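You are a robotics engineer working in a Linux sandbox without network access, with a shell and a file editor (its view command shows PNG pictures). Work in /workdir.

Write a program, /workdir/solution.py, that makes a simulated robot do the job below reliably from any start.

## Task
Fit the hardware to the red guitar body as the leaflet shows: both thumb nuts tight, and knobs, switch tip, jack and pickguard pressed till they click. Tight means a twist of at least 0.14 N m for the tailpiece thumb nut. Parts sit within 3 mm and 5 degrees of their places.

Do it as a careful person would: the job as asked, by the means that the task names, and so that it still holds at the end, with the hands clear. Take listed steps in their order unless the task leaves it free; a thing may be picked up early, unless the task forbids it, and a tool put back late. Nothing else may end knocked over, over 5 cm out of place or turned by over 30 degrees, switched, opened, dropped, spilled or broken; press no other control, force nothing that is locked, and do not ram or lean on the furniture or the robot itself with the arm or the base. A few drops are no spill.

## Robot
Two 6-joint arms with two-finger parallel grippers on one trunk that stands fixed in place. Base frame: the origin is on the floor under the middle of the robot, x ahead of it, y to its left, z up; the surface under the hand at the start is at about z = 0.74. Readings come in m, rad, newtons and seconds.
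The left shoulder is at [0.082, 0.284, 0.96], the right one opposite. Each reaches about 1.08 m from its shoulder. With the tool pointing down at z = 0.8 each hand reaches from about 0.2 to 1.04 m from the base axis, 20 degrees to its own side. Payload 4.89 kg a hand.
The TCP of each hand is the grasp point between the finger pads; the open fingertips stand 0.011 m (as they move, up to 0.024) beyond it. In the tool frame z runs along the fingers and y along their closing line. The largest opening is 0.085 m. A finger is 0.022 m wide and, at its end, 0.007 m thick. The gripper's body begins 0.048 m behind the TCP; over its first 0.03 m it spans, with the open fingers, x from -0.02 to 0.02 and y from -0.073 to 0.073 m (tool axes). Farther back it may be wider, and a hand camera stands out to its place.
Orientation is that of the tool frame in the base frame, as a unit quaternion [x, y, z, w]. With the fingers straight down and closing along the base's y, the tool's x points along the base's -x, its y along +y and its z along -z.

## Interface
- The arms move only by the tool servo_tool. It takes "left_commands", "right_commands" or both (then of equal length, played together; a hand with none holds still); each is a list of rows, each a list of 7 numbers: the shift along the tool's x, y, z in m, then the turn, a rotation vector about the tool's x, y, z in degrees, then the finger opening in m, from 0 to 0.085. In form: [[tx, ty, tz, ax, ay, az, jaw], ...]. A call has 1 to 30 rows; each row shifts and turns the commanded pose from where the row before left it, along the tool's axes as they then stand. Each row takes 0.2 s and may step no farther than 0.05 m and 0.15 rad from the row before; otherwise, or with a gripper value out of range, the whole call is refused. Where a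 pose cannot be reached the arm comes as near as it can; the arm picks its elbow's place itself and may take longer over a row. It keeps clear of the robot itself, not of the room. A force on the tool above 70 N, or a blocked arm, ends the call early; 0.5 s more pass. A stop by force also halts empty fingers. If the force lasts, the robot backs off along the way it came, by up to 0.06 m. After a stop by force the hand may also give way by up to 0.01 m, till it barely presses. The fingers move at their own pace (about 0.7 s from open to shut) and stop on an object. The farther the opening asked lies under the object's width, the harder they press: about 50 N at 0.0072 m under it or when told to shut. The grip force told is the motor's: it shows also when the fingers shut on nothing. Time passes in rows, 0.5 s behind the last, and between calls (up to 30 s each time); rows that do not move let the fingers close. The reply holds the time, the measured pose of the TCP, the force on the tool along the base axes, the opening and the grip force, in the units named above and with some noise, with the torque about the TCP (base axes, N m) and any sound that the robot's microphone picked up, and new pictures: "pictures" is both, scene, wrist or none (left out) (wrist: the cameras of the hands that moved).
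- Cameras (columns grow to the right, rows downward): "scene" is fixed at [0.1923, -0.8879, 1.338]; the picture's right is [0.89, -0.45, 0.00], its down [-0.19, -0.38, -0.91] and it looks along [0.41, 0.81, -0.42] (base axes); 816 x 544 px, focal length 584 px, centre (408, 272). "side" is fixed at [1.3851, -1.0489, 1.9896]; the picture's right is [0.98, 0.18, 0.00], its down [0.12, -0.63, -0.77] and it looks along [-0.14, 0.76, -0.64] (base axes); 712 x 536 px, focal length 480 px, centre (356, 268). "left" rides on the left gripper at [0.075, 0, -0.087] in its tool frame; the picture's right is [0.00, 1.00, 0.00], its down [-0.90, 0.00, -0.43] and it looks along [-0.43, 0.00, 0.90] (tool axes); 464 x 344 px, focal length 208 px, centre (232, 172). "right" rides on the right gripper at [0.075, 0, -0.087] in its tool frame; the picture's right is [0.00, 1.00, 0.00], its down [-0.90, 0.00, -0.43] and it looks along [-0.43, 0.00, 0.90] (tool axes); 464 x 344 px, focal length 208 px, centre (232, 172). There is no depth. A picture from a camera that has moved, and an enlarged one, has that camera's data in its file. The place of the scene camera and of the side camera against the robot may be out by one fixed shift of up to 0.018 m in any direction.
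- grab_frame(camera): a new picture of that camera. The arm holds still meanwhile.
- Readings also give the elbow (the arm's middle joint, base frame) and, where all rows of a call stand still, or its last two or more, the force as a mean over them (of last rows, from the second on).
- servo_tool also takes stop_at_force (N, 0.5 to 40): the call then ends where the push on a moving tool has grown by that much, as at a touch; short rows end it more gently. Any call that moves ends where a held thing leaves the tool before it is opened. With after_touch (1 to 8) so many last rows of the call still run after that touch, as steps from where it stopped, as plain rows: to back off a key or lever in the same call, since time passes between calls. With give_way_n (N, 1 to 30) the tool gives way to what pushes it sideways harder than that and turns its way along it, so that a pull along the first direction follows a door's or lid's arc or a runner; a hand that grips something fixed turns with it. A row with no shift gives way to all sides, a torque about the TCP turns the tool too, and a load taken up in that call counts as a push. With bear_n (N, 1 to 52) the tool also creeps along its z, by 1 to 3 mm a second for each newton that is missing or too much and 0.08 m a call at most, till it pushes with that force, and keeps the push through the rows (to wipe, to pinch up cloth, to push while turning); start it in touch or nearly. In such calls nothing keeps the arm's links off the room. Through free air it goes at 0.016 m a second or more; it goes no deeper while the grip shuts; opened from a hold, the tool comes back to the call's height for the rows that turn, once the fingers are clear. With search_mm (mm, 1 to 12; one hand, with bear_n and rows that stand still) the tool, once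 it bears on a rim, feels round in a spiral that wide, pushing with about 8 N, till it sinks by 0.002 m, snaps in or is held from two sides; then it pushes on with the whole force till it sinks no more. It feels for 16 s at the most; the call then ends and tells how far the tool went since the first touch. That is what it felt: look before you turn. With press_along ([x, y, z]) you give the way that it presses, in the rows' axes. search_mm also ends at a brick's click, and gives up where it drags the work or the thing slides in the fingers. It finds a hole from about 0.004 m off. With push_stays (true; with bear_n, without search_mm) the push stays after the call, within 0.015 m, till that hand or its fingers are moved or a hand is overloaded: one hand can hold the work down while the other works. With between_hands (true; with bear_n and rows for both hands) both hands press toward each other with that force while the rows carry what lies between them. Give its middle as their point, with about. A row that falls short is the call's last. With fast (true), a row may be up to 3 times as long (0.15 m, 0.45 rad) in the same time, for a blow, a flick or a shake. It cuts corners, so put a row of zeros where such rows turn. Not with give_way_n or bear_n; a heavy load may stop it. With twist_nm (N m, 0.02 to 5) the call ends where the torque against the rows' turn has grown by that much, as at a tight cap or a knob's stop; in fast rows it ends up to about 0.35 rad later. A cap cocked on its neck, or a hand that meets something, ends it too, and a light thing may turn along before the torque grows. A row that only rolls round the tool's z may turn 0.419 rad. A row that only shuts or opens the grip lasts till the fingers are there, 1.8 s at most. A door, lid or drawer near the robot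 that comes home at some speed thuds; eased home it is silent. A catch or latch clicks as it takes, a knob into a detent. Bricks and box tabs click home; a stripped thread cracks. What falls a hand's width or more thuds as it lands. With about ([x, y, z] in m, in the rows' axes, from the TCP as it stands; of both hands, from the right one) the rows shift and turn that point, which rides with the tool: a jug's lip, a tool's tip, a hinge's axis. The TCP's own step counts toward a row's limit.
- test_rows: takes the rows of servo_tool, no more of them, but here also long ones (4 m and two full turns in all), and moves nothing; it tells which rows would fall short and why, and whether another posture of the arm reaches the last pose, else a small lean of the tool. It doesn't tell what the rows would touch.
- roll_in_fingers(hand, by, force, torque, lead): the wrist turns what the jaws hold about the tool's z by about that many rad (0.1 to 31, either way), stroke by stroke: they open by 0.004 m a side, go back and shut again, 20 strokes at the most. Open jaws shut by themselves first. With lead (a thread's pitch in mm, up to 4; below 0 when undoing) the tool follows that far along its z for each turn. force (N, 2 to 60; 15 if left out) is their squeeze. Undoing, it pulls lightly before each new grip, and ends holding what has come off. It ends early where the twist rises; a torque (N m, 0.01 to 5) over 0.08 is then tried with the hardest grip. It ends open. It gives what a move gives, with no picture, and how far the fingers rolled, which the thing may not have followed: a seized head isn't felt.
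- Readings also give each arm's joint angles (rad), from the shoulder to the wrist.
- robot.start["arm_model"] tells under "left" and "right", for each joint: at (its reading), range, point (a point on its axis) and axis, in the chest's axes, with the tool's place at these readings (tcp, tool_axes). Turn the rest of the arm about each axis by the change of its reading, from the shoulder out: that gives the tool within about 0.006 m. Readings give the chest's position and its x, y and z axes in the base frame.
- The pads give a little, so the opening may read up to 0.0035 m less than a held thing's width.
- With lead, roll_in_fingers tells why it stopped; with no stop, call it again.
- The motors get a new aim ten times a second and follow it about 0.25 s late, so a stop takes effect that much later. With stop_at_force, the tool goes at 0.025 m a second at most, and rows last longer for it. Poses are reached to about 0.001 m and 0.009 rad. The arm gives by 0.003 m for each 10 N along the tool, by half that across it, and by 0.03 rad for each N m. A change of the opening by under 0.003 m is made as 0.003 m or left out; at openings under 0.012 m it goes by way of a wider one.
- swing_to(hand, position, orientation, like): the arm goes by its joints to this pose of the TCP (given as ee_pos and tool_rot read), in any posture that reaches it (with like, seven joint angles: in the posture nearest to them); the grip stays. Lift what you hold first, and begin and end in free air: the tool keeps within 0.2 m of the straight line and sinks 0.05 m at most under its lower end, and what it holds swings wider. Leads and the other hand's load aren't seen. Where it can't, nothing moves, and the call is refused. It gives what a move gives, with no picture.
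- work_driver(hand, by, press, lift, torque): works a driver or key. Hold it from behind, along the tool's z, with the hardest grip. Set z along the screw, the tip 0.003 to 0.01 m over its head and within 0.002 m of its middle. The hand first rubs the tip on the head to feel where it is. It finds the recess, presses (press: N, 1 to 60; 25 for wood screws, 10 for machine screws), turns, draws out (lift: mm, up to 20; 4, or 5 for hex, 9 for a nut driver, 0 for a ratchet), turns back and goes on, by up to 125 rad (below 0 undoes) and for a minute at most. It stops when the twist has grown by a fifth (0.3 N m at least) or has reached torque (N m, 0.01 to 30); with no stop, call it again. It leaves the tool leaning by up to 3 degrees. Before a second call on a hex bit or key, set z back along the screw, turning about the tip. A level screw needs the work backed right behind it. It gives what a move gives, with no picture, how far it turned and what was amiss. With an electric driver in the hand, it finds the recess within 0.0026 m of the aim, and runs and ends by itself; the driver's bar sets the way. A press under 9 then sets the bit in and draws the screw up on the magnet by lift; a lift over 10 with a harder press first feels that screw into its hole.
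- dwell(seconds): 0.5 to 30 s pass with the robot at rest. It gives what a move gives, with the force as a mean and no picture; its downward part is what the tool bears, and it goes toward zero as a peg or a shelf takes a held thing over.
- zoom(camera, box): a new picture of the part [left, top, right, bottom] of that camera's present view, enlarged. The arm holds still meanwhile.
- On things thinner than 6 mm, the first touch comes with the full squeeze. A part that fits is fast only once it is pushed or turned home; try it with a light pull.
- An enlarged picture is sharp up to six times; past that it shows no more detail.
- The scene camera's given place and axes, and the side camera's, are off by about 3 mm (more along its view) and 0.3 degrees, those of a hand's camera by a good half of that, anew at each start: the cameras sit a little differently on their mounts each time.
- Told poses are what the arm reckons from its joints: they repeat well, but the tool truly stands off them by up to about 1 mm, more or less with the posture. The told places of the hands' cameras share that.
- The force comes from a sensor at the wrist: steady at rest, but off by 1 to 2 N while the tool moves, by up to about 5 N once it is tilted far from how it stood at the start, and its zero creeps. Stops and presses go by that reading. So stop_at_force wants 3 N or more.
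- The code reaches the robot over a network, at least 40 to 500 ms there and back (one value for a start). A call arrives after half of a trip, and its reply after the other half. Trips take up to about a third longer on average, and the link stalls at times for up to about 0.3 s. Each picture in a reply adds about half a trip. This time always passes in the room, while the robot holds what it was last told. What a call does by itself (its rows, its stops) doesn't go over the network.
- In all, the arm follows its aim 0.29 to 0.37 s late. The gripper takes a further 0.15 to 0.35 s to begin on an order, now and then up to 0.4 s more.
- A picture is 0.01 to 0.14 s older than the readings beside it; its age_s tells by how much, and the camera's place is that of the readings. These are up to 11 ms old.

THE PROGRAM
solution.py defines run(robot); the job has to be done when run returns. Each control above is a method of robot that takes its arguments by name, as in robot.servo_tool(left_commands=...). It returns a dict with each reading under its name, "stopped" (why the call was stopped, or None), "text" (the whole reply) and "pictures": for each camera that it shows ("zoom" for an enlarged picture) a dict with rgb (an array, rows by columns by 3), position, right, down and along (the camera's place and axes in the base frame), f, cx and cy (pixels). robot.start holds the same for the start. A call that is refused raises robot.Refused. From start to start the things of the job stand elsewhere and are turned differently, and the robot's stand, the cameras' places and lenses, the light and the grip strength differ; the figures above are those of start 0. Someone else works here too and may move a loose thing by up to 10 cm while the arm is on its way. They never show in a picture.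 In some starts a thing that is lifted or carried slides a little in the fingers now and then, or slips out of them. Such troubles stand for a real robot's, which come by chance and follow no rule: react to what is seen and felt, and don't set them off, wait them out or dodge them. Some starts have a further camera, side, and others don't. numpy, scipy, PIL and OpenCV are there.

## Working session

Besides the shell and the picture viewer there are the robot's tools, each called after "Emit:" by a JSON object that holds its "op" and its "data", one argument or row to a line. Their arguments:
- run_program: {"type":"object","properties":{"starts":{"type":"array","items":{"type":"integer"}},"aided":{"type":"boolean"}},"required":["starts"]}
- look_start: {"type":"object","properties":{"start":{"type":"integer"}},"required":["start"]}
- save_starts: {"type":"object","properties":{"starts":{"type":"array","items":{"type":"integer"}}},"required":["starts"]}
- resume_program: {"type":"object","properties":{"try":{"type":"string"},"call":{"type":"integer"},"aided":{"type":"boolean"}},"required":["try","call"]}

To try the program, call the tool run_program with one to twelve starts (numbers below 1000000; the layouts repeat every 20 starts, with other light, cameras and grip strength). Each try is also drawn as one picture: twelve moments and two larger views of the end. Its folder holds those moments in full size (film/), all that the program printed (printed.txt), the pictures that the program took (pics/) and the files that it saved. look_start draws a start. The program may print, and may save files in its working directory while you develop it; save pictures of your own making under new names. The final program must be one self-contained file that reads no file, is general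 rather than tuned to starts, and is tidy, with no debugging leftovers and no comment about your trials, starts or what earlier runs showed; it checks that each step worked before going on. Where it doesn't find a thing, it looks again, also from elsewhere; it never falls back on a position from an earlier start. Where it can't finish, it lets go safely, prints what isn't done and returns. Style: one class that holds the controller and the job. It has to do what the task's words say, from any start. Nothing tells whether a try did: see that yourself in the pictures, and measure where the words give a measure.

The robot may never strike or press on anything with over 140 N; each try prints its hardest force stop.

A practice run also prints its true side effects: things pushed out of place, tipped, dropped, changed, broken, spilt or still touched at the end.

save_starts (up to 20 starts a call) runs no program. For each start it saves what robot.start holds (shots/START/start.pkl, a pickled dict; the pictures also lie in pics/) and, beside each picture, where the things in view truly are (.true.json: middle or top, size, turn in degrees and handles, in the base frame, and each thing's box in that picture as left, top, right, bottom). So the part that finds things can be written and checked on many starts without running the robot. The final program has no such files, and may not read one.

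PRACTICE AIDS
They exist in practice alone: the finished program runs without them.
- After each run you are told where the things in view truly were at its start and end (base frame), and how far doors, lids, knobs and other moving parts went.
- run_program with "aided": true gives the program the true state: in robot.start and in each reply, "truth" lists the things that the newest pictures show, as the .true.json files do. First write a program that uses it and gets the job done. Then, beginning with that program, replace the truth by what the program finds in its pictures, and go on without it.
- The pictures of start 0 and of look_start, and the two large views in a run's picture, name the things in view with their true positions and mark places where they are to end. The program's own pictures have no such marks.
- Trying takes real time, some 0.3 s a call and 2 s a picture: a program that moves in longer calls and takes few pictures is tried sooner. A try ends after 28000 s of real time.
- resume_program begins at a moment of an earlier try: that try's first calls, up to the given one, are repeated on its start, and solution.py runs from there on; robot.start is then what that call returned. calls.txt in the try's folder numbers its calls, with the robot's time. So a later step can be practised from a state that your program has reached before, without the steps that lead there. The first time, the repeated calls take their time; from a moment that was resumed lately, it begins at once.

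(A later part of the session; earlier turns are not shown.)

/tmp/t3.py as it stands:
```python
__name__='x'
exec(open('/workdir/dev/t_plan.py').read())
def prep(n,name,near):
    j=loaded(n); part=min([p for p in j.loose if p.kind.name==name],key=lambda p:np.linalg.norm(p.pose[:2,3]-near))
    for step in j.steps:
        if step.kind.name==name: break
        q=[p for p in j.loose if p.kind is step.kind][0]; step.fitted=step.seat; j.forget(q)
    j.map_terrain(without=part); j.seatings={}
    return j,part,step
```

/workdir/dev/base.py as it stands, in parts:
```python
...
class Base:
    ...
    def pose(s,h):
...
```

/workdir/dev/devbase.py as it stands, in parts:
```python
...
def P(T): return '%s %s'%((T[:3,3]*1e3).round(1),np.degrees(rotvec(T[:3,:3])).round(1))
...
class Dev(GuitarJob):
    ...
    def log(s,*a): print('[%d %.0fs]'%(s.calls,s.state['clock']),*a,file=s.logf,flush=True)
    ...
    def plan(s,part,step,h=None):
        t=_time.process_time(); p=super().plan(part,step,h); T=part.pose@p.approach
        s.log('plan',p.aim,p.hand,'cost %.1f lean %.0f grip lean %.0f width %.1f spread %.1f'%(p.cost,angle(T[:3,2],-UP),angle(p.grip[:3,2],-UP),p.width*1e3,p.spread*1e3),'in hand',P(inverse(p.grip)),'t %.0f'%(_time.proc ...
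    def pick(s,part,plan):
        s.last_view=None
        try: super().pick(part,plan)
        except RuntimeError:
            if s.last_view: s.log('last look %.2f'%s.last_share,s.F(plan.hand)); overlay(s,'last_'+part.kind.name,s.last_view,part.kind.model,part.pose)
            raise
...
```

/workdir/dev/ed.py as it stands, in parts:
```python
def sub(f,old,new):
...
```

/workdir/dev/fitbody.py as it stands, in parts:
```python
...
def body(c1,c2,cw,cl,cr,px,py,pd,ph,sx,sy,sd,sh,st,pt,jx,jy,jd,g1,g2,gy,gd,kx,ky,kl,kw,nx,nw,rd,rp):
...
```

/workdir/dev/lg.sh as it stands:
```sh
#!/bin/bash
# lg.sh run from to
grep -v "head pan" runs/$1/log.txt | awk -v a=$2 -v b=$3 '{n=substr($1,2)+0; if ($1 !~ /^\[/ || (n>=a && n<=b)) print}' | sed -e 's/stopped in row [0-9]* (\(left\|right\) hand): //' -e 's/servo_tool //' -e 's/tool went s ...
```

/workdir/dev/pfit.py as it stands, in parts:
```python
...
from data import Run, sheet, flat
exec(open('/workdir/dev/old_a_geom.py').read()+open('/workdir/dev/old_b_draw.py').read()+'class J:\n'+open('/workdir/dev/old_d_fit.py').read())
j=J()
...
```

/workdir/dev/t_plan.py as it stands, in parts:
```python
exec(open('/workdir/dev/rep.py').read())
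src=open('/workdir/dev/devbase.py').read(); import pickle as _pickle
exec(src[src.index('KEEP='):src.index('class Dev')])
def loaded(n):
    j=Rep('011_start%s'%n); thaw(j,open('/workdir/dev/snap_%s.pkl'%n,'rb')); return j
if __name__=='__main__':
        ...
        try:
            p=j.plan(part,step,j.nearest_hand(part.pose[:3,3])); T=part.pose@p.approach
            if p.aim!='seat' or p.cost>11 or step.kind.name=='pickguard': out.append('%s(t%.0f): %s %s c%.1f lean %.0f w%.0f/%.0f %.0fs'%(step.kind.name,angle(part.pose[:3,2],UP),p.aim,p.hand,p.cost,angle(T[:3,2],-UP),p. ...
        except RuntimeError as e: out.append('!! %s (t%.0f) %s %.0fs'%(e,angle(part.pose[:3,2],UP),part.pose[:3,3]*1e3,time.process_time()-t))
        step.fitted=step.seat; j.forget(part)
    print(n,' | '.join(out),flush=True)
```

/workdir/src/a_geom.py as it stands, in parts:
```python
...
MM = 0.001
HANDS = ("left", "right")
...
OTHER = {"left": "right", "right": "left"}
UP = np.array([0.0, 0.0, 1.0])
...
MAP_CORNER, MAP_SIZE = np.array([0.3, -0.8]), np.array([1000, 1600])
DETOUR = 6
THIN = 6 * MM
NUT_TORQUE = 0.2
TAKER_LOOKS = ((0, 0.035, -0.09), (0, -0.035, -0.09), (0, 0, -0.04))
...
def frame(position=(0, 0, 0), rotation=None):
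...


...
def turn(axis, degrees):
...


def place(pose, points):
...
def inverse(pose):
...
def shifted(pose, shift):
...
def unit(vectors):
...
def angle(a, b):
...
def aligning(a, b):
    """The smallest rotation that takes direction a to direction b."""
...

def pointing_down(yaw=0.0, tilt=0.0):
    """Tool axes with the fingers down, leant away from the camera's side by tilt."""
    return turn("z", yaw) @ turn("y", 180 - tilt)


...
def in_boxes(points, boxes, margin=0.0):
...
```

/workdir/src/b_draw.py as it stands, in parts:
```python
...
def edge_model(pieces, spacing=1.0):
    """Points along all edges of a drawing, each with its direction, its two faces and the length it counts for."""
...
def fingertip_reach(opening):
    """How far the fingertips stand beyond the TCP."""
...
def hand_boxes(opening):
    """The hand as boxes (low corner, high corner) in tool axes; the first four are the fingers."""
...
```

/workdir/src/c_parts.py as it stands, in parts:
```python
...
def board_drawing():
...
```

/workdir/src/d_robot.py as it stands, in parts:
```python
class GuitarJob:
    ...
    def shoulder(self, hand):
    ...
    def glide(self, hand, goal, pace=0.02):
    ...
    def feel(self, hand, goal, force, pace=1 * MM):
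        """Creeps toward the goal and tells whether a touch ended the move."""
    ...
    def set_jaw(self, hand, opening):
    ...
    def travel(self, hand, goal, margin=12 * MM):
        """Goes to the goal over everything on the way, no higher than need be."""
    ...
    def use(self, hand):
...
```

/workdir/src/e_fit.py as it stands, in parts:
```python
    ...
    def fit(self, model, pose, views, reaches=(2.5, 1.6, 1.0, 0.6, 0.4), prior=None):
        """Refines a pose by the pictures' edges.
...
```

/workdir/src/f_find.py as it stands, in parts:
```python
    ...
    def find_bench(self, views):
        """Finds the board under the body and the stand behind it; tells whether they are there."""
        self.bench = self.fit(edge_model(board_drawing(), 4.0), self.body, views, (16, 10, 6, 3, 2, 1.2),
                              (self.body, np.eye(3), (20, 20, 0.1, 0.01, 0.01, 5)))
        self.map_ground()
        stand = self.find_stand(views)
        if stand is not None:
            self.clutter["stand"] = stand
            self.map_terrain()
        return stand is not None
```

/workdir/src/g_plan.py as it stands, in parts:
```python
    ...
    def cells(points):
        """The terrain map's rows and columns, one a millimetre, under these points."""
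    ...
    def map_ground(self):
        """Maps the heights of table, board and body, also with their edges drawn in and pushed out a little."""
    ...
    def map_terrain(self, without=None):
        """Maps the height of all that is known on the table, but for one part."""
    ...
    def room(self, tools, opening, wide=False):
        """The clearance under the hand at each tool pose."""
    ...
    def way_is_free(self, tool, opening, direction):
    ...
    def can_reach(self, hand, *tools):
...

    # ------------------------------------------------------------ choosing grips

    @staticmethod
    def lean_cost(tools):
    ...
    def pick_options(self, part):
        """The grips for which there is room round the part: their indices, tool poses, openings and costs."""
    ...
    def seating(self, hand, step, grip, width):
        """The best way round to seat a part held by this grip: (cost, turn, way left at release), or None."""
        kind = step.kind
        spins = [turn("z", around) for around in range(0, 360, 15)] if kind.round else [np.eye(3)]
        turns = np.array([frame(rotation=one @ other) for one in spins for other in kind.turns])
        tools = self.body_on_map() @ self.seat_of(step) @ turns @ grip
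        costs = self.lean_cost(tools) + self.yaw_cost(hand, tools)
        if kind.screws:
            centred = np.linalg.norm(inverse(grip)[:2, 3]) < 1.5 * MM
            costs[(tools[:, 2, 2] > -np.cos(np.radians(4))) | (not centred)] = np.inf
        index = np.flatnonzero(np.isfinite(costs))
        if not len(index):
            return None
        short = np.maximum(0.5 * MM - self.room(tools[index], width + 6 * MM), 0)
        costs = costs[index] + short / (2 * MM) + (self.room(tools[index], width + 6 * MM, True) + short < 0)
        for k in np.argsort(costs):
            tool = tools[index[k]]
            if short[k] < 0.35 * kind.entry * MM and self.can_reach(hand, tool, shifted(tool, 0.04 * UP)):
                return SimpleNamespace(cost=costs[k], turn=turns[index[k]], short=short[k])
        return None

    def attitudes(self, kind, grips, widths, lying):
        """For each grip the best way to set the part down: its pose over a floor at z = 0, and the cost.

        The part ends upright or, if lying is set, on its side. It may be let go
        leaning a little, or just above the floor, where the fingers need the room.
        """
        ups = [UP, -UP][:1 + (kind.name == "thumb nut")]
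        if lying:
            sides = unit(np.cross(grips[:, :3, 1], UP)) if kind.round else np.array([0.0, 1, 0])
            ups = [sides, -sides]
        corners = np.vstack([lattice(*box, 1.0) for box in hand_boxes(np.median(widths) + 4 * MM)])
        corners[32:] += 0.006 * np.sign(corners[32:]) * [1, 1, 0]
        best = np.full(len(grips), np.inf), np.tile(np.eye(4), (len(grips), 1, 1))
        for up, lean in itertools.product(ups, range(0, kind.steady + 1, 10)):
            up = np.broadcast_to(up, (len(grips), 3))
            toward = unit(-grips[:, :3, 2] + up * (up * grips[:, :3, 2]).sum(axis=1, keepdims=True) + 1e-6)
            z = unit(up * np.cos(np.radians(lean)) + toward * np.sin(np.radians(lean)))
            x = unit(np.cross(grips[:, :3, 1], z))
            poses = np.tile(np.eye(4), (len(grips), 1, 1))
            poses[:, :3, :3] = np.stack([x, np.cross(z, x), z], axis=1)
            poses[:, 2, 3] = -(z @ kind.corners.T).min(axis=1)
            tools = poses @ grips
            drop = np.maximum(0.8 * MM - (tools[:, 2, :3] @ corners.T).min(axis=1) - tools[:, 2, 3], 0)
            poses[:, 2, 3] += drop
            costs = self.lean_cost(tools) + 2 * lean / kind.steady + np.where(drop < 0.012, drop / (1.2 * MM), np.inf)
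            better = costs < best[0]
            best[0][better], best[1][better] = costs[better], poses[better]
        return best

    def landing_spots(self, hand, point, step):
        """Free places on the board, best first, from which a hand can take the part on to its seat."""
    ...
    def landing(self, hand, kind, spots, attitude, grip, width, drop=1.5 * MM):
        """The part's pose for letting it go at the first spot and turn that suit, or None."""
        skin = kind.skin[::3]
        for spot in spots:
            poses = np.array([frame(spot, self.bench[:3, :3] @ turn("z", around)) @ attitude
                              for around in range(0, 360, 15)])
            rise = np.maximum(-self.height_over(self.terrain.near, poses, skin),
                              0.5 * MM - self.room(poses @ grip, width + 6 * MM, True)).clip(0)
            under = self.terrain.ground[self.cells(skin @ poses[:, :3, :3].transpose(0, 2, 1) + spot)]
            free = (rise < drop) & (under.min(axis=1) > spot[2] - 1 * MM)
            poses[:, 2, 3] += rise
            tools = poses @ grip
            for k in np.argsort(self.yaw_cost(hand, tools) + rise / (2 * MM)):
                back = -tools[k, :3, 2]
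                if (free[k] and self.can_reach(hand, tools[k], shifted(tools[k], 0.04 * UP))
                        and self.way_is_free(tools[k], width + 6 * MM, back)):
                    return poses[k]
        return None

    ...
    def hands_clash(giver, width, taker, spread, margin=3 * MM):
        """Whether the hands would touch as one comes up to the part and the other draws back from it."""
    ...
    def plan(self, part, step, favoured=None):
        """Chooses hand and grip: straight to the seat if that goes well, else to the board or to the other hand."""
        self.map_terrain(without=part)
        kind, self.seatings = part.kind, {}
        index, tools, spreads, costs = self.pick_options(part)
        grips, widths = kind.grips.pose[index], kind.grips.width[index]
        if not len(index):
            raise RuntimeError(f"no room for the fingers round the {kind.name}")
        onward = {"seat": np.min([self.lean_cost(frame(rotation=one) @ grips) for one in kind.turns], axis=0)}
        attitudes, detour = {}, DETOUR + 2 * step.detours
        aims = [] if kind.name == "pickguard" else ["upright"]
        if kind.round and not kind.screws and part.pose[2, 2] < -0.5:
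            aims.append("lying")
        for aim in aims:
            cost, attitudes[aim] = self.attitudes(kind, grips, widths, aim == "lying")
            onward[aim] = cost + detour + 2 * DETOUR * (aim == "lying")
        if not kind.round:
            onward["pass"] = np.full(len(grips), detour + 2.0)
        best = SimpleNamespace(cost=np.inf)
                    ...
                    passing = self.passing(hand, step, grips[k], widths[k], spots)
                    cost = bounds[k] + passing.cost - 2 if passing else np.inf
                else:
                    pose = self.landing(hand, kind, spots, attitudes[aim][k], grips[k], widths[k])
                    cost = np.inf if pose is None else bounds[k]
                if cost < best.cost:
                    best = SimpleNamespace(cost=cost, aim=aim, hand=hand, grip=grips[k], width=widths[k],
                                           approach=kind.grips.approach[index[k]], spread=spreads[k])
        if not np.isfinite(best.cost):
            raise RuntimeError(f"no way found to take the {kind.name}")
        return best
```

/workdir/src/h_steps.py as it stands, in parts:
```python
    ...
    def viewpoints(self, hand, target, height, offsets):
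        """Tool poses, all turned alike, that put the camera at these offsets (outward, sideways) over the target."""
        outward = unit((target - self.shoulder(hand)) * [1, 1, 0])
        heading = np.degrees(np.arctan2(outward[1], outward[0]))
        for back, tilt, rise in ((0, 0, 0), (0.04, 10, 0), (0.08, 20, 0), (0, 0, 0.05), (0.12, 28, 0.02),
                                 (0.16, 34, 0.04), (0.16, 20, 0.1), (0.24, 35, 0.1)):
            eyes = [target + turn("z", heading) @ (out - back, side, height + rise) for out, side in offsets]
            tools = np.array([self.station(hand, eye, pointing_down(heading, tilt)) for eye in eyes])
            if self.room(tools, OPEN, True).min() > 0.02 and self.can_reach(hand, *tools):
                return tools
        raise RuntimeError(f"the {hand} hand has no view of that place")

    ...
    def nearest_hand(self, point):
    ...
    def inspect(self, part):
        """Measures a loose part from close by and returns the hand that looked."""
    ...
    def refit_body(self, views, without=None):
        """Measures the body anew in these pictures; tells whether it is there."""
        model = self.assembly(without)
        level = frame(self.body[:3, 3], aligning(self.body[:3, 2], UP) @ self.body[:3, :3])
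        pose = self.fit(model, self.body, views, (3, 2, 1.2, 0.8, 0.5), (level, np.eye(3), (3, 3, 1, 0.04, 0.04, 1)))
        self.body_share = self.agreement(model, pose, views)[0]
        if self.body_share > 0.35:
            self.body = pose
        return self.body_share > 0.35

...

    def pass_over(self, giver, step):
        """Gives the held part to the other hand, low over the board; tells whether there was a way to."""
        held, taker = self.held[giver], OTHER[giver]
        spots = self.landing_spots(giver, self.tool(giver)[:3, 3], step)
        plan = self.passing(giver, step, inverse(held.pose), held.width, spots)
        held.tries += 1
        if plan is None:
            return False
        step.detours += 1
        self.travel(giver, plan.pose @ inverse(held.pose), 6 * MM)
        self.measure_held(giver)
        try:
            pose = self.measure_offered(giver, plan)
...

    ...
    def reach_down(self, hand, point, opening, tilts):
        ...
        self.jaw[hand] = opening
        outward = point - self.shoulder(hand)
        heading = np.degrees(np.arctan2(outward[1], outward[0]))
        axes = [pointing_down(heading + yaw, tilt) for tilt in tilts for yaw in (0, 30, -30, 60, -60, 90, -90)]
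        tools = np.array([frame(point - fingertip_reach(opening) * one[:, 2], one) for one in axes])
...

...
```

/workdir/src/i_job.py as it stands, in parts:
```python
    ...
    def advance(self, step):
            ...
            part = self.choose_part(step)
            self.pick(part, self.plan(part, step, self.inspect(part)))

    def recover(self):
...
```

View /workdir/view/a.png

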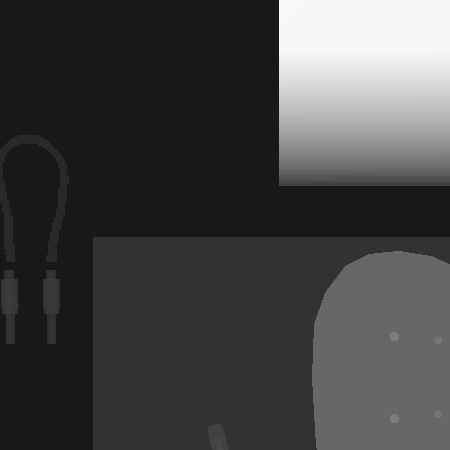

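```bash
cd /workdir && cat > /tmp/t4.py <<'EOF'
exec(open('/tmp/t3.py').read())
import collections
np.set_printoptions(precision=2)
j,part,step=prep(106,'pickguard',(.566,-.142))
kind=part.kind; G=kind.grips
idx,tools,sp,costs=j.pick_options(part)
print(P(part.pose),len(idx),collections.Counter((G.width[idx]*1e3).round()))
for hand in HANDS:
  spots=j.landing_spots(hand,part.pose[:3,3],step); print(hand,[ (s*1e3).round() for s in spots])
  ok=[k for k in np.argsort(costs) if j.can_reach(hand,tools[k],shifted(tools[k],-0.04*tools[k,:3,2]),shifted(tools[k],0.05*UP)) and j.way_is_free(tools[k],sp[k],-tools[k,:3,2])]
  for k in ok[:6]:
    grip,width=G.pose[idx[k]],G.width[idx[k]]
    apart=np.degrees(np.arccos(np.clip(G.pose[:,:3,2]@grip[:3,2],-1,1)))
    c=G.cost+j.lean_cost(G.pose)+np.maximum(apart-90,0)/20; c[(apart<60)|(apart>135)|(G.width<THIN)]=np.inf
    cand=[m for m in np.argsort(c) if np.isfinite(c[m])]
    seat=[m for m in cand[:1500] if j.seating(OTHER[hand],step,G.pose[m],G.width[m])]
    free=[m for m in seat if not j.hands_clash(grip,width,G.pose[m],G.width[m]+0.014)]
    print(hand,'%.1f'%costs[k],grip[:3,3]*1e3,grip[:3,2],'w%.1f'%(width*1e3),len(cand),len(seat),len(free),[cand.index(m) for m in free[:5]])
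j,part,step=prep(105,'thumb nut',(.641,.278))
kind=part.kind; G=kind.grips
idx,tools,sp,costs=j.pick_options(part)
print(P(part.pose),part.pose[:3,2],len(idx))
cost,att=j.attitudes(kind,G.pose[idx],G.width[idx],False)
print(np.isfinite(cost).sum(), collections.Counter(np.degrees(np.arccos(G.pose[idx][:,2,2])).round()))
EOF
OMP_NUM_THREADS=1 python3 /tmp/t4.py
```

```text
[ 565.9 -142.1  758.2] [-24.1  20.6 -81.7] 98 Counter({np.float64(2.0): 98})
left []
left 7.1 [  5.   -31.57   6.75] [0. 1. 0.] w2.5 5548 227 43 [382, 383, 458, 459, 478]
left 7.1 [  5.   -31.57   6.75] [0. 1. 0.] w2.5 5548 227 43 [382, 383, 458, 459, 478]
left 7.2 [-10.   -28.79   6.75] [0. 1. 0.] w2.5 5548 227 10 [892, 893, 1010, 1011, 1164]
left 7.2 [-10.   -28.79   6.75] [0. 1. 0.] w2.5 5548 227 10 [892, 893, 1010, 1011, 1164]
left 7.3 [  5.   -31.57   6.75] [0. 1. 0.] w2.5 5548 227 43 [382, 383, 458, 459, 478]
left 7.3 [  5.   -31.57   6.75] [0. 1. 0.] w2.5 5548 227 43 [382, 383, 458, 459, 478]
right []
right 7.1 [  5.   -31.57   6.75] [0. 1. 0.] w2.5 5548 221 43 [382, 383, 458, 459, 478]
right 7.1 [  5.   -31.57   6.75] [0. 1. 0.] w2.5 5548 221 43 [382, 383, 458, 459, 478]
right 7.2 [-10.   -28.79   6.75] [0. 1. 0.] w2.5 5548 221 4 [1010, 1011, 1164, 1165]
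right 7.2 [-10.   -28.79   6.75] [0. 1. 0.] w2.5 5548 221 4 [1010, 1011, 1164, 1165]
right 7.3 [  5.   -31.57   6.75] [0. 1. 0.] w2.5 5548 221 43 [382, 383, 458, 459, 478]
right 7.3 [  5.   -31.57   6.75] [0. 1. 0.] w2.5 5548 221 43 [382, 383, 458, 459, 478]
[641.  278.2 748.8] [  2.8 -84.6   1.4] [-0.99 -0.05  0.09] 540
540 Counter({np.float64(120.0): 108, np.float64(105.0): 92, np.float64(135.0): 90, np.float64(75.0): 72, np.float64(90.0): 70, np.float64(60.0): 56, np.float64(150.0): 35, np.float64(45.0): 17})
```

```bash
cd /workdir && cat > /tmp/t4.py <<'EOF'
exec(open('/tmp/t3.py').read())
np.set_printoptions(precision=3)
for n in (100,101,103,105,106,108,109,110,111,112):
    j=loaded(n); print(n,'bench tilt %.2f body tilt %.2f'%(angle(j.bench[:3,2],UP),angle(j.body[:3,2],UP)),(place(j.bench,[-0.37,-0.165,0])[2]-j.bench[2,3])*1e3, j.bench[:3,3]*1e3)
EOF
OMP_NUM_THREADS=1 python3 /tmp/t4.py
```

```text
100 bench tilt 0.06 body tilt 0.08 0.16807663542839357 [735.832   0.772 786.808]
101 bench tilt 0.13 body tilt 0.18 0.9191570948340333 [735.306  -0.197 787.041]
103 bench tilt 0.19 body tilt 0.21 0.5989712013440007 [784.228   0.386 787.787]
105 bench tilt 0.21 body tilt 0.22 1.337374890752141 [834.041   0.679 787.277]
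106 bench tilt 0.20 body tilt 0.20 1.3733934191680897 [735.042 -49.885 786.772]
108 bench tilt 0.12 body tilt 0.13 0.8039197036833201 [734.472   1.106 786.563]
109 bench tilt 0.15 body tilt 0.13 -0.5164128043133598 [784.551  50.993 787.957]
110 bench tilt 0.16 body tilt 0.18 0.42106156393295624 [733.782   0.251 786.627]
111 bench tilt 0.06 body tilt 0.04 -0.2328875509202133 [735.546   1.589 787.507]
112 bench tilt 0.16 body tilt 0.15 -0.11653759588559076 [735.29    0.311 787.303]
```

```bash
cd /workdir && cat > /tmp/e.py <<'EOF'
exec(open('/workdir/dev/ed.py').read())
sub('a_geom.py','''def pointing_down(''','''def levelled(pose):
    return frame(pose[:3, 3], aligning(pose[:3, 2], UP) @ pose[:3, :3])


def heading_of(direction):
    return np.degrees(np.arctan2(direction[1], direction[0]))


def pointing_down(''')
sub('a_geom.py','DETOUR = 6\n','DETOUR = 6\nPUSH = 0.04\n')
sub('f_find.py','''        self.bench = self.fit(edge_model(board_drawing(), 4.0), self.body, views, (16, 10, 6, 3, 2, 1.2),
                              (self.body, np.eye(3), (20, 20, 0.1, 0.01, 0.01, 5)))
''','''        prior = (levelled(self.body), np.eye(3), (20, 20, 0.1, 0.01, 0.01, 5))
        self.bench = levelled(self.fit(edge_model(board_drawing(), 4.0), prior[0], views, (16, 10, 6, 3, 2, 1.2), prior))
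''')
sub('h_steps.py','''        level = frame(self.body[:3, 3], aligning(self.body[:3, 2], UP) @ self.body[:3, :3])
        pose = self.fit(model, self.body, views, (3, 2, 1.2, 0.8, 0.5), (level, np.eye(3), (3, 3, 1, 0.04, 0.04, 1)))
''','''        prior = (levelled(self.body), np.eye(3), (3, 3, 1, 0.04, 0.04, 1))
        pose = self.fit(model, self.body, views, (3, 2, 1.2, 0.8, 0.5), prior)
''')
sub('h_steps.py','''        outward = unit((target - self.shoulder(hand)) * [1, 1, 0])
        heading = np.degrees(np.arctan2(outward[1], outward[0]))
''','''        heading = heading_of(target - self.shoulder(hand))
''')
sub('h_steps.py','''        outward = point - self.shoulder(hand)
        heading = np.degrees(np.arctan2(outward[1], outward[0]))
''','''        heading = heading_of(point - self.shoulder(hand))
''')
sub('g_plan.py','''    # ------------------------------------------------------------ choosing grips
''','''    def can_take(self, hand, tool, spread):
        """Whether the hand can come up to this grip along its fingers, and lift from there."""
        back = -tool[:3, 2]
        return (self.can_reach(hand, tool, shifted(tool, 0.04 * back), shifted(tool, 0.05 * UP))
                and self.way_is_free(tool, spread, back))

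    # ------------------------------------------------------------ choosing grips
''')
sub('g_plan.py','''                back = -tools[k, :3, 2]
                if not (self.can_reach(hand, tools[k], shifted(tools[k], 0.04 * back), shifted(tools[k], 0.05 * UP))
                        and self.way_is_free(tools[k], spreads[k], back)):
                    continue
''','''                if not self.can_take(hand, tools[k], spreads[k]):
                    continue
''')
sub('g_plan.py','''                back = -tools[k, :3, 2]
                if (free[k] and self.can_reach(hand, tools[k], shifted(tools[k], 0.04 * UP))
                        and self.way_is_free(tools[k], width + 6 * MM, back)):
                    return poses[k]
''','''                if free[k] and self.can_take(hand, tools[k], width + 6 * MM):
                    return poses[k]
''')
sub('g_plan.py','''        """Chooses hand and grip: straight to the seat if that goes well, else to the board or to the other hand."""''',
'''        """Chooses hand and grip: straight to the seat if that goes well, else to the board or to the other hand.

        Returns None if the part can't be taken where it lies.
        """''')
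sub('g_plan.py','''            raise RuntimeError(f"no room for the fingers round the {kind.name}")
''','''            return None
''')
sub('g_plan.py','''        if not np.isfinite(best.cost):
            raise RuntimeError(f"no way found to take the {kind.name}")
        return best
''','''        return best if np.isfinite(best.cost) else None

    def taking_cost(self, kind, pose):
        """The cost of the best grip that either hand can get on a part that lies so."""
        _, tools, spreads, costs = self.pick_options(SimpleNamespace(kind=kind, pose=pose))
        return next((costs[k] for k in np.argsort(costs)[:300]
                     if any(self.can_take(hand, tools[k], spreads[k]) for hand in HANDS)), 30)

    def pushing(self, hand, part, shift):
        """The tool's pose, just behind the part, from which the shut fingers can push it by shift, or None."""
        middle, points = part.pose[:3, 3], place(part.pose, part.kind.skin[::2])
        heading = heading_of(middle - self.shoulder(hand))
        for tilt, yaw, roll in itertools.product((0, 15, 30, 45), (0, 30, -30, 60, -60), (0, 90, -90, 180)):
            axes = pointing_down(heading + yaw, tilt) @ turn("z", roll)
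            tool = frame(middle - fingertip_reach(0) * axes[:, 2], axes)
            while in_boxes(place(inverse(tool), points), hand_boxes(0), 3 * MM).any():
                tool = shifted(tool, -shift / 20)
            way = np.array([shifted(tool, share * shift) for share in np.linspace(0, 1, 9)])
            if self.room(way, 0).min() > 0.5 * MM and self.can_reach(hand, tool, way[-1], shifted(tool, 0.04 * UP)):
                return tool
        return None

    def plan_push(self, part):
        """The hand, its first pose and the shift of a push that leaves the part easier to take."""
        self.map_terrain(without=part)
        points, options = place(part.pose, part.kind.skin), []
        for shift in (turn("z", around) @ (PUSH, 0, 0) for around in range(0, 360, 20)):
            way = points + np.linspace(0, 1, 9)[:, None, None] * shift
            caught = (way[..., 2] < self.terrain.near[self.cells(way)] - 2.5 * MM).sum(axis=1)
            offset = (part.pose[:3, 3] + shift - self.bench[:3, 3])[:2]
            if caught.max() <= caught[0] + 2 and (np.abs(offset) < (0.26, 0.5)).all():
                cost = self.taking_cost(part.kind, shifted(part.pose, shift))
                options.append((cost + 10 * np.linalg.norm(offset), shift))
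        nearest = self.nearest_hand(part.pose[:3, 3])
        for _, shift in sorted(options, key=lambda option: option[0]):
            for hand in (nearest, OTHER[nearest]):
                tool = self.pushing(hand, part, shift)
                if tool is not None:
                    return hand, tool, shift
        raise RuntimeError(f"no way found to get at the {part.kind.name}")
''')
sub('h_steps.py','''    def pass_over(self, giver, step):''','''    def push(self, part, step):
        """Pushes a part that can't be taken where it lies a little way with the shut fingers."""
        hand, tool, shift = self.plan_push(part)
        step.detours += 1
        self.use(hand)
        self.map_terrain()
        self.set_jaw(hand, 0.0)
        self.travel(hand, shifted(tool, 0.03 * UP), 6 * MM)
        if not self.feel(hand, tool, 5, 2 * MM):
            self.feel(hand, shifted(tool, shift), 8, 2 * MM)
            gone = (self.tool(hand) - tool)[:3, 3] @ unit(shift)
            part.pose = shifted(part.pose, max(gone - 4 * MM, 0) * unit(shift))
            self.glide(hand, shifted(self.tool(hand), -3 * MM * unit(shift)))
        self.glide(hand, shifted(self.tool(hand), 0.04 * UP), 0.01)

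    def pass_over(self, giver, step):''')
sub('i_job.py','''            self.pick(part, self.plan(part, step, self.inspect(part)))
''','''            plan = self.plan(part, step, self.inspect(part))
            if plan:
                self.pick(part, plan)
            else:
                self.push(part, step)
''')
sub('dev/devbase.py','''p=super().plan(part,step,h); T=part.pose@p.approach
''','''p=super().plan(part,step,h)
        if p is None: s.log('plan NONE'); return p
        T=part.pose@p.approach
''')
sub('dev/devbase.py','''    def pick(s,part,plan):''','''    def plan_push(s,part):
        r=super().plan_push(part); s.log('PUSH',r[0],'lean %.0f'%angle(r[1][:3,2],-UP),r[1][:3,3]*1e3,r[2]*1e3); return r
    def pick(s,part,plan):''')
sub('dev/t_plan.py',"'rb')); return j","'rb')); j.bench=levelled(j.bench); j.map_ground(); j.map_terrain(); return j")
sub('dev/t_plan.py',"j.nearest_hand(part.pose[:3,3])); T=part.pose@p.approach","""j.nearest_hand(part.pose[:3,3]))
            while p is None:
                h,T,sh=j.plan_push(part); out.append('PUSH %s %s lean %.0f %s %.0fs'%(step.kind.name,h,angle(T[:3,2],-UP),sh*1e3,time.process_time()-t)); part.pose=shifted(part.pose,0.9*sh); p=j.plan(part,step,h)
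            T=part.pose@p.approach""")
EOF
python3 /tmp/e.py && ./mk.sh x3 && (OMP_NUM_THREADS=1 python3 dev/t_plan.py 103 105 106 100 101 & OMP_NUM_THREADS=1 python3 dev/t_plan.py 108 109 110 111 112; wait)
```

```text
2255 solution.py
108 bridge(t86): pass left c18.3 lean 16 w13/17 0s | pickguard(t22): seat right c5.3 lean 21 w44/58 1s
103 PUSH cream pickup left lean 30 [-40.   0.   0.] 3s | thumb nut(t85): upright left c12.2 lean 40 w21/35 1s | pickguard(t34): seat right c10.0 lean 34 w48/62 2s
109 pickguard(t9): seat right c3.4 lean 9 w44/58 1s
105 thumb nut(t85): upright left c12.2 lean 25 w21/35 1s | pickguard(t4): seat right c5.5 lean 18 w44/58 4s
110 pickguard(t32): pass right c16.1 lean 34 w2/59 4s
111 thumb nut(t89): upright left c12.8 lean 29 w21/35 1s | switch tip(t90): seat right c13.5 lean 31 w12/26 0s | pickguard(t11): seat right c4.5 lean 11 w44/58 1s
106 pickguard(t29): pass right c16.4 lean 37 w2/59 4s
100 thumb nut(t92): upright left c12.9 lean 29 w21/35 1s | knob(t179): lying right c24.9 lean 29 w22/36 1s | switch tip(t84): seat right c13.5 lean 54 w12/16 0s | pickguard(t21): seat right c5.9 lean 20 w44/58 0s
112 switch tip(t67): seat right c11.6 lean 25 w12/20 0s | pickguard(t31): pass right c16.2 lean 35 w2/59 4s
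101 pickguard(t20): seat right c8.0 lean 14 w48/62 1s
```

Emit:
{"op": "run_program", "data": {
  "starts": [123,128,136,138,130,139],
  "aided": true
}}

```text
start 123: the program ran to its end; ended at 628 s after 437 calls; force stops 0; side effects: none; picture: runs/013_start123/film.png
truly, at the start (base frame, m): cream bar pickup middle [1.013, 0.284, 0.752], turned -59.0 degrees; black bar pickup middle [0.822, 0.363, 0.761], turned -23.0 degrees; six-saddle bridge middle [0.694, 0.259, 0.755], turned -76.0 degrees; stop tailpiece middle [0.625, 0.16, 0.754], turned 1.0 degrees; control plate middle [0.935, -0.294, 0.763], turned 178.0 degrees; amber control knob middle [0.81, -0.265, 0.757], turned -90.0 degrees; amber control knob middle [0.841, -0.332, 0.757], turned 92.0 degrees; amber control knob middle [0.774, -0.421, 0.752], turned 7.0 degrees; tailpiece thumb nut middle [0.64, 0.343, 0.754], turned -77.0 degrees; tailpiece thumb nut middle [0.595, 0.388, 0.75], turned 88.0 degrees; switch tip middle [0.951, -0.357, 0.746], turned -90.0 degrees; output jack cup middle [0.613, -0.143, 0.762], turned -90.0 degrees; raised pickguard middle [0.608, -0.357, 0.753], turned -59.0 degrees; yellow patch plug middle [0.855, -0.452, 0.747], turned -90.0 degrees; guitar work board middle [0.765, -0.01, 0.752], turned -90.0 degrees; half-size guitar body middle [0.784, -0.005, 0.779], turned -90.0 degrees
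truly, at the end (base frame, m): cream bar pickup middle [0.78, -0.084, 0.784], turned -90.0 degrees; black bar pickup middle [0.822, 0.363, 0.761], turned -23.0 degrees; six-saddle bridge middle [0.694, 0.259, 0.755], turned -76.0 degrees; stop tailpiece middle [0.625, 0.16, 0.754], turned 1.0 degrees; control plate middle [0.935, -0.294, 0.763], turned 178.0 degrees; amber control knob middle [0.81, -0.265, 0.757], turned -90.0 degrees; amber control knob middle [0.841, -0.332, 0.757], turned 92.0 degrees; amber control knob middle [0.774, -0.421, 0.752], turned 7.0 degrees; tailpiece thumb nut middle [0.64, 0.343, 0.754], turned -77.0 degrees; tailpiece thumb nut middle [0.595, 0.388, 0.75], turned 88.0 degrees; switch tip middle [0.951, -0.357, 0.746], turned -90.0 degrees; output jack cup middle [0.613, -0.143, 0.762], turned -90.0 degrees; raised pickguard middle [0.608, -0.357, 0.753], turned -59.0 degrees; yellow patch plug middle [0.855, -0.452, 0.747], turned -90.0 degrees; yellow patch plug middle [0.855, -0.494, 0.747], turned -90.0 degrees; green patch plug middle [0.855, -0.536, 0.747], turned -90.0 degrees
END LookupError('no cream pickup was found')
fitted 0 cpu 531 MB 476

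start 128: the program ran to its end; ended at 273 s after 186 calls; force stops 0; side effects: none; picture: runs/013_start128/film.png
truly, at the start (base frame, m): cream bar pickup middle [0.783, 0.256, 0.761], turned -153.0 degrees; black bar pickup middle [0.81, 0.335, 0.761], turned -94.0 degrees; six-saddle bridge middle [0.82, 0.406, 0.746], turned -44.0 degrees; stop tailpiece middle [0.668, 0.391, 0.754], turned -8.0 degrees; control plate middle [0.882, -0.309, 0.764], turned -19.0 degrees; amber control knob middle [0.76, -0.265, 0.757], turned -90.0 degrees; amber control knob middle [0.768, -0.303, 0.757], turned -88.0 degrees; amber control knob middle [0.887, -0.401, 0.748], turned 138.0 degrees; tailpiece thumb nut middle [0.547, 0.238, 0.75], turned -44.0 degrees; tailpiece thumb nut middle [0.582, 0.164, 0.754], turned 0.0 degrees; switch tip middle [0.651, -0.225, 0.755], turned 113.0 degrees; output jack cup middle [0.62, -0.419, 0.753], turned 102.0 degrees; raised pickguard middle [0.566, -0.242, 0.753], turned 163.0 degrees; blue patch plug middle [0.805, 0.432, 0.747], turned -90.0 degrees; half-size guitar body middle [0.734, -0.005, 0.779], turned -90.0 degrees; guitar work board middle [0.715, -0.01, 0.752], turned -90.0 degrees
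truly, at the end (base frame, m): cream bar pickup middle [0.783, 0.256, 0.761], turned -153.0 degrees; black bar pickup middle [0.81, 0.335, 0.761], turned -94.0 degrees; six-saddle bridge middle [0.735, 0.045, 0.798], turned -90.0 degrees; stop tailpiece middle [0.668, 0.391, 0.754], turned -8.0 degrees; control plate middle [0.882, -0.309, 0.764], turned -19.0 degrees; amber control knob middle [0.76, -0.265, 0.757], turned -90.0 degrees; amber control knob middle [0.768, -0.303, 0.757], turned -88.0 degrees; amber control knob middle [0.887, -0.401, 0.748], turned 138.0 degrees; tailpiece thumb nut middle [0.547, 0.238, 0.75], turned -44.0 degrees; tailpiece thumb nut middle [0.582, 0.164, 0.754], turned 0.0 degrees; switch tip middle [0.651, -0.225, 0.755], turned 113.0 degrees; output jack cup middle [0.62, -0.419, 0.753], turned 102.0 degrees; raised pickguard middle [0.664, -0.074, 0.788], turned -90.0 degrees
fitted 2 cpu 90 MB 434

start 136: the program ran to its end; ended at 317 s after 163 calls; force stops 0; side effects: none; picture: runs/013_start136/film.png
truly, at the start (base frame, m): cream bar pickup middle [0.86, 0.345, 0.761], turned -87.0 degrees; black bar pickup middle [0.921, 0.422, 0.761], turned 81.0 degrees; six-saddle bridge middle [0.625, 0.406, 0.755], turned 102.0 degrees; stop tailpiece middle [0.886, 0.489, 0.754], turned -103.0 degrees; control plate middle [0.88, -0.225, 0.764], turned -90.0 degrees; amber control knob middle [0.968, -0.185, 0.748], turned -82.0 degrees; amber control knob middle [0.81, -0.225, 0.757], turned -90.0 degrees; amber control knob middle [0.767, -0.229, 0.757], turned -6.0 degrees; tailpiece thumb nut middle [0.787, 0.33, 0.754], turned 69.0 degrees; tailpiece thumb nut middle [0.72, 0.351,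 0.754], turned 107.0 degrees; switch tip middle [0.689, -0.261, 0.755], turned -36.0 degrees; output jack cup middle [0.593, -0.145, 0.753], turned -126.0 degrees; raised pickguard middle [0.613, -0.245, 0.758], turned 78.0 degrees; guitar work board middle [0.765, 0.09, 0.752], turned -90.0 degrees; half-size guitar body middle [0.784, 0.095, 0.779], turned -90.0 degrees; yellow patch plug middle [0.855, -0.352, 0.747], turned -90.0 degrees
truly, at the end (base frame, m): cream bar pickup middle [0.86, 0.345, 0.761], turned -87.0 degrees; black bar pickup middle [0.921, 0.422, 0.761], turned 81.0 degrees; six-saddle bridge middle [0.625, 0.406, 0.755], turned 102.0 degrees; stop tailpiece middle [0.886, 0.489, 0.754], turned -103.0 degrees; control plate middle [0.88, -0.225, 0.764], turned -90.0 degrees; amber control knob middle [0.968, -0.185, 0.748], turned -82.0 degrees; amber control knob middle [0.81, -0.225, 0.757], turned -90.0 degrees; amber control knob middle [0.767, -0.229, 0.757], turned -6.0 degrees; tailpiece thumb nut middle [0.787, 0.33, 0.754], turned 69.0 degrees; tailpiece thumb nut middle [0.72, 0.351, 0.754], turned 107.0 degrees; switch tip middle [0.689, -0.261, 0.755], turned -36.0 degrees; output jack cup middle [0.593, -0.145, 0.753], turned -126.0 degrees; raised pickguard middle [0.713, 0.025, 0.788], turned -91.0 degrees
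fitted 1 cpu 94 MB 433

start 138: the program ran to its end; ended at 435 s after 232 calls; force stops 0; side effects: none; picture: runs/013_start138/film.png
truly, at the start (base frame, m): cream bar pickup middle [0.786, 0.265, 0.761], turned 78.0 degrees; black bar pickup middle [0.861, 0.339, 0.761], turned -87.0 degrees; six-saddle bridge middle [0.578, 0.244, 0.755], turned 173.0 degrees; stop tailpiece middle [0.617, 0.342, 0.754], turned 47.0 degrees; control plate middle [0.883, -0.317, 0.762], turned -80.0 degrees; amber control knob middle [0.804, -0.312, 0.757], turned -97.0 degrees; amber control knob middle [0.76, -0.325, 0.757], turned -90.0 degrees; amber control knob middle [0.74, -0.371, 0.757], turned -17.0 degrees; tailpiece thumb nut middle [0.693, 0.244, 0.754], turned -154.0 degrees; tailpiece thumb nut middle [0.775, 0.402, 0.745], turned -79.0 degrees; switch tip middle [0.713, -0.325, 0.755], turned -40.0 degrees; output jack cup middle [0.57, -0.159, 0.762], turned -41.0 degrees; raised pickguard middle [0.611, -0.295, 0.757], turned -27.0 degrees; blue patch plug middle [0.805, 0.432, 0.747], turned -90.0 degrees; blue patch plug middle [0.805, 0.474, 0.747], turned -90.0 degrees; red patch plug middle [0.805, 0.516, 0.747], turned -90.0 degrees
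truly, at the end (base frame, m): cream bar pickup middle [0.786, 0.265, 0.761], turned 78.0 degrees; black bar pickup middle [0.861, 0.339, 0.761], turned -87.0 degrees; six-saddle bridge middle [0.578, 0.244, 0.755], turned 173.0 degrees; stop tailpiece middle [0.617, 0.342, 0.754], turned 47.0 degrees; control plate middle [0.884, -0.317, 0.762], turned -80.0 degrees; amber control knob middle [0.804, -0.312, 0.757], turned -97.0 degrees; amber control knob middle [0.76, -0.325, 0.757], turned -90.0 degrees; amber control knob middle [0.74, -0.371, 0.757], turned -17.0 degrees; tailpiece thumb nut middle [0.693, 0.244, 0.754], turned -154.0 degrees; tailpiece thumb nut middle [0.775, 0.402, 0.745], turned -79.0 degrees; switch tip middle [0.713, -0.325, 0.755], turned -40.0 degrees; output jack cup middle [0.57, -0.159, 0.762], turned -41.0 degrees; raised pickguard middle [0.662, -0.075, 0.788], turned -90.0 degrees
fitted 1 cpu 90 MB 432

start 130: the program ran to its end; ended at 264 s after 164 calls; force stops 0; side effects: none; picture: runs/013_start130/film.png
truly, at the start (base frame, m): cream bar pickup middle [0.864, 0.251, 0.761], turned -53.0 degrees; black bar pickup middle [0.857, 0.357, 0.761], turned -132.0 degrees; six-saddle bridge middle [0.645, 0.242, 0.755], turned -89.0 degrees; stop tailpiece middle [0.589, 0.327, 0.754], turned -30.0 degrees; control plate middle [0.83, -0.325, 0.764], turned -90.0 degrees; amber control knob middle [0.938, -0.301, 0.748], turned 142.0 degrees; amber control knob middle [0.76, -0.325, 0.757], turned -90.0 degrees; amber control knob middle [0.68, -0.33, 0.757], turned -87.0 degrees; tailpiece thumb nut middle [0.689, 0.283, 0.754], turned 50.0 degrees; tailpiece thumb nut middle [0.727, 0.239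, 0.754], turned -166.0 degrees; switch tip middle [0.638, -0.24, 0.755], turned -41.0 degrees; output jack cup middle [0.702, -0.405, 0.762], turned -43.0 degrees; raised pickguard middle [0.573, -0.287, 0.757], turned -101.0 degrees; blue patch plug middle [0.805, 0.432, 0.747], turned -90.0 degrees; guitar work board middle [0.715, -0.01, 0.752], turned -90.0 degrees; half-size guitar body middle [0.734, -0.005, 0.779], turned -90.0 degrees
truly, at the end (base frame, m): cream bar pickup middle [0.864, 0.251, 0.761], turned -53.0 degrees; black bar pickup middle [0.857, 0.357, 0.761], turned -132.0 degrees; six-saddle bridge middle [0.645, 0.242, 0.755], turned -89.0 degrees; stop tailpiece middle [0.589, 0.327, 0.754], turned -30.0 degrees; control plate middle [0.83, -0.325, 0.764], turned -90.0 degrees; amber control knob middle [0.938, -0.301, 0.748], turned 142.0 degrees; amber control knob middle [0.76, -0.325, 0.757], turned -90.0 degrees; amber control knob middle [0.68, -0.33, 0.757], turned -87.0 degrees; tailpiece thumb nut middle [0.689, 0.283, 0.754], turned 50.0 degrees; tailpiece thumb nut middle [0.727, 0.239, 0.754], turned -166.0 degrees; switch tip middle [0.64, -0.242, 0.755], turned -57.0 degrees; output jack cup middle [0.702, -0.405, 0.762], turned -43.0 degrees; raised pickguard middle [0.664, -0.074, 0.788], turned -90.0 degrees
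fitted 1 cpu 94 MB 435

start 139: the program ran to its end; ended at 352 s after 221 calls; force stops 0; side effects: none; picture: runs/013_start139/film.png
truly, at the start (base frame, m): cream bar pickup middle [1.033, 0.335, 0.752], turned 180.0 degrees; black bar pickup middle [0.817, 0.293, 0.761], turned -64.0 degrees; six-saddle bridge middle [0.607, 0.131, 0.755], turned -132.0 degrees; stop tailpiece middle [0.63, 0.358, 0.754], turned -73.0 degrees; control plate middle [0.88, -0.275, 0.764], turned -90.0 degrees; amber control knob middle [0.993, -0.252, 0.748], turned 89.0 degrees; amber control knob middle [0.817, -0.261, 0.757], turned 141.0 degrees; amber control knob middle [0.778, -0.373, 0.75], turned 12.0 degrees; tailpiece thumb nut middle [0.757, 0.433, 0.754], turned -40.0 degrees; tailpiece thumb nut middle [0.591, 0.262, 0.745], turned -32.0 degrees; switch tip middle [0.591, -0.09, 0.746], turned 108.0 degrees; output jack cup middle [0.775, -0.184, 0.762], turned 59.0 degrees; raised pickguard middle [0.62, -0.201, 0.753], turned 158.0 degrees; blue patch plug middle [0.855, 0.482, 0.747], turned -90.0 degrees; blue patch plug middle [0.855, 0.524, 0.747], turned -90.0 degrees; red patch plug middle [0.855, 0.566, 0.747], turned -90.0 degrees
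truly, at the end (base frame, m): cream bar pickup middle [0.785, -0.035, 0.784], turned -90.0 degrees; black bar pickup middle [0.817, 0.293, 0.761], turned -64.0 degrees; six-saddle bridge middle [0.607, 0.131, 0.755], turned -132.0 degrees; stop tailpiece middle [0.63, 0.358, 0.754], turned -73.0 degrees; control plate middle [0.88, -0.275, 0.764], turned -90.0 degrees; amber control knob middle [0.993, -0.252, 0.748], turned 89.0 degrees; amber control knob middle [0.817, -0.261, 0.757], turned 141.0 degrees; amber control knob middle [0.778, -0.373, 0.75], turned 12.0 degrees; tailpiece thumb nut middle [0.757, 0.433, 0.754], turned -40.0 degrees; tailpiece thumb nut middle [0.591, 0.262, 0.745], turned -32.0 degrees; switch tip middle [0.591, -0.09, 0.746], turned 108.0 degrees; output jack cup middle [0.775, -0.184, 0.762], turned 59.0 degrees; raised pickguard middle [0.714, -0.024, 0.788], turned -90.0 degrees
fitted 2 cpu 99 MB 433
```

```bash
cd /workdir && dev/lg.sh 013_start123 0 9999 250 | head -70
```

```text
[3 8s] calibrate left True [-1.8 -0.9 -3.7] [-0.  -0.1 -0.1]
[7 15s] calibrate right True [ 0.8 -1.8  0.2] [-0.  -0.   0.1]
[8 15s] body [784.1   0.6 788.4] [  0.1   0.  -90.2] 0.76 bench [-0.1  0.2 -0.1] [-0.1 -0.1  0. ] stand [997.3 -10.3 736.4] [ -0.   -0.  -90.6] 0.85
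[66 63s] SURVEY ['left', 'right'] 83s control plate [ 935. -293.  763.] t8 0.83/0.55; black pickup [823. 362. 763.] t0 0.76/0.59; pickguard [ 606. -356.  753.] t34 0.76/0.54; switch tip [ 949. -356.  746.] t87 0.82/0.56; bridge [695. 259. 757.] t0 0.
[73 109s] inspect cream pickup [1013.8  284.   753.5] tilt 0.4 share 0.79 rating 0.53 | truth d [0.8 0.  1.5] tilt 0
[73 109s] plan seat left cost 4.2 lean 16 grip lean 15 width 34.3 spread 48.0 in hand [ 0.  0. 28.] [  -0. -165.   -0.] t 0
[88 139s]   held 0.77  [ 0.4 -0.  -0.3] [0.  0.2 0.3] w 34.0 last 0.87
[95 151s]   body 0.88 [-0.1  1.3 -0.6] [-0.  -0.1  0.1]
[96 151s]   held 0.78  [ 0.1 -0.  -0.1] [ 0.1 -0.1 -0.1] w 34.0 last 0.87
[100 159s]     over [ 0.2 -0.1 17.2] F [-1.1 -0.4 -1.8] w 34.0
[101 162s]     felt [-0.4 -0.4 14.2] F [-0.7 -0.1 -1.4] w 34.0
[102 180s]   > the left : [-0.0059, 0.0007, 0.0]
[102 180s]     searched [-6.   0.4  0.7] F [-3.3 -2.2  7.2] w 34.4
[110 192s] EXAM cream pickup NONE share 0.41 aside 0.8 above -0.6 lean 0.9  | truth d [2.7 0.4 1.9] tilt 0
[110 192s] TROUBLE the cream pickup is not on its seat
[139 217s] SURVEY ['right'] 57s control plate [ 934. -293.  764.] t8 0.81/0.61; jack [ 612. -143.  764.] t0 0.79/0.63; pickguard [ 606. -355.  754.] t34 0.72/0.50; knob [ 773. -421.  752.] t26 0.76/0.54; knob [ 810. -264.  757.] t4 0.65/0.42; knob [ 
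[145 256s] inspect cream pickup [ 573.3 -366.1  758.1] NONE | truth d [-206.7 -282.1  -25.9] tilt 0
[145 256s] TROUBLE the cream pickup is not where it was expected
[151 264s] inspect cream pickup [ 573.4 -429.   758.2] NONE | truth d [-206.6 -345.   -25.8] tilt 0
[151 264s] TROUBLE the cream pickup is not where it was expected
[157 275s] inspect cream pickup [572.8 -90.5 757.6] NONE | truth d [-207.2   -6.5  -26.4] tilt 0
[157 275s] TROUBLE the cream pickup is not where it was expected
[163 283s] inspect cream pickup [572.9 -11.7 757.9] NONE | truth d [-207.1   72.3  -26.1] tilt 0
[163 283s] TROUBLE the cream pickup is not where it was expected
[163 283s] TROUBLE no cream pickup is in sight
[221 330s] SURVEY ['left', 'right'] 92s control plate [ 935. -293.  764.] t8 0.83/0.53; black pickup [823. 362. 762.] t0 0.79/0.57; knob [ 773. -421.  752.] t27 0.77/0.56; jack [ 612. -143.  764.] t0 0.74/0.57; switch tip [ 949. -356.  746.] t88 0.80
[227 370s] inspect cream pickup [ 573.6 -511.6  758.4] NONE | truth d [-206.4 -427.6  -25.6] tilt 0
[227 370s] TROUBLE the cream pickup is not where it was expected
[233 378s] inspect cream pickup [ 573.6 -475.4  758.1] NONE | truth d [-206.4 -391.4  -25.9] tilt 0
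[233 378s] TROUBLE the cream pickup is not where it was expected
[239 386s] inspect cream pickup [ 573.6 -454.5  758. ] NONE | truth d [-206.4 -370.5  -26. ] tilt 0
[239 386s] TROUBLE the cream pickup is not where it was expected
[245 395s] inspect cream pickup [ 573.6 -390.8  758.2] NONE | truth d [-206.4 -306.8  -25.8] tilt 0
[245 395s] TROUBLE the cream pickup is not where it was expected
[245 395s] TROUBLE no cream pickup is in sight
[251 406s] EXAM cream pickup NONE share 0.35 aside 0.3 above -1.2 lean 1.3  | truth d [3.7 0.3 1.3] tilt 0
[251 406s] TROUBLE the cream pickup is not on its seat
[309 453s] SURVEY ['left', 'right'] 102s black pickup [822. 362. 763.] t0 0.76/0.53; pickguard [ 606. -356.  753.] t34 0.77/0.55; bridge [694. 259. 757.] t0 0.77/0.53; control plate [ 933. -293.  766.] t8 0.71/0.46; jack [ 613. -143.  764.] t0 0.72/0
[316 496s] inspect cream pickup [575.  531.8 757.9] NONE | truth d [-205.   615.8  -26.1] tilt 0
[316 496s] TROUBLE the cream pickup is not where it was expected
[316 496s] TROUBLE no cream pickup is in sight
[373 538s] SURVEY ['left', 'right'] 84s black pickup [823. 362. 762.] t0 0.78/0.62; control plate [ 934. -293.  764.] t8 0.84/0.56; pickguard [ 606. -355.  754.] t34 0.76/0.54; switch tip [ 949. -356.  747.] t81 0.82/0.54; bridge [695. 259. 756.] t0 
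[373 538s] TROUBLE no cream pickup is in sight
[379 579s] EXAM cream pickup NONE share 0.35 aside 0.3 above -1.2 lean 0.9  | truth d [3.6 0.2 1.3] tilt 0
[379 579s] TROUBLE the cream pickup is not on its seat
[437 626s] SURVEY ['left', 'right'] 88s control plate [ 935. -294.  764.] t8 0.84/0.55; black pickup [823. 363. 762.] t0 0.75/0.58; bridge [694. 259. 756.] t0 0.74/0.57; pickguard [ 606. -356.  753.] t34 0.75/0.53; switch tip [ 949. -356.  746.] t108
[437 626s] Traceback (most recent call last):
  File "solution.py", line 2242, in drive
    try: work()
         ~~~~^^
  File "solution.py", line 2253, in work
    if step.kind.name=='pickguard' or (step.kind.name in('bridge','control plate') and part and part[0].pose[2,2]<0.9) or (step.kind.name=='cream pickup' and part and part[0].pose[0,3]>0.98): j.carry_out(step)
                                                                                                                                                                                                ~~~~~~~~~~~^^^^^^
  File "solution.py", line 2130, in carry_out
    self.advance(step)
    ~~~~~~~~~~~~^^^^^^
  File "solution.py", line 2190, in advance
    super().advance(step)
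    ~~~~~~~~~~~~~~~^^^^^^
  File "solution.py", line 2105, in advance
    part = self.choose_part(step)
  File "solution.py", line 1691, in choose_part
    raise LookupError(f"no {step.kind.name} was found")
LookupError: no cream pickup was found
```

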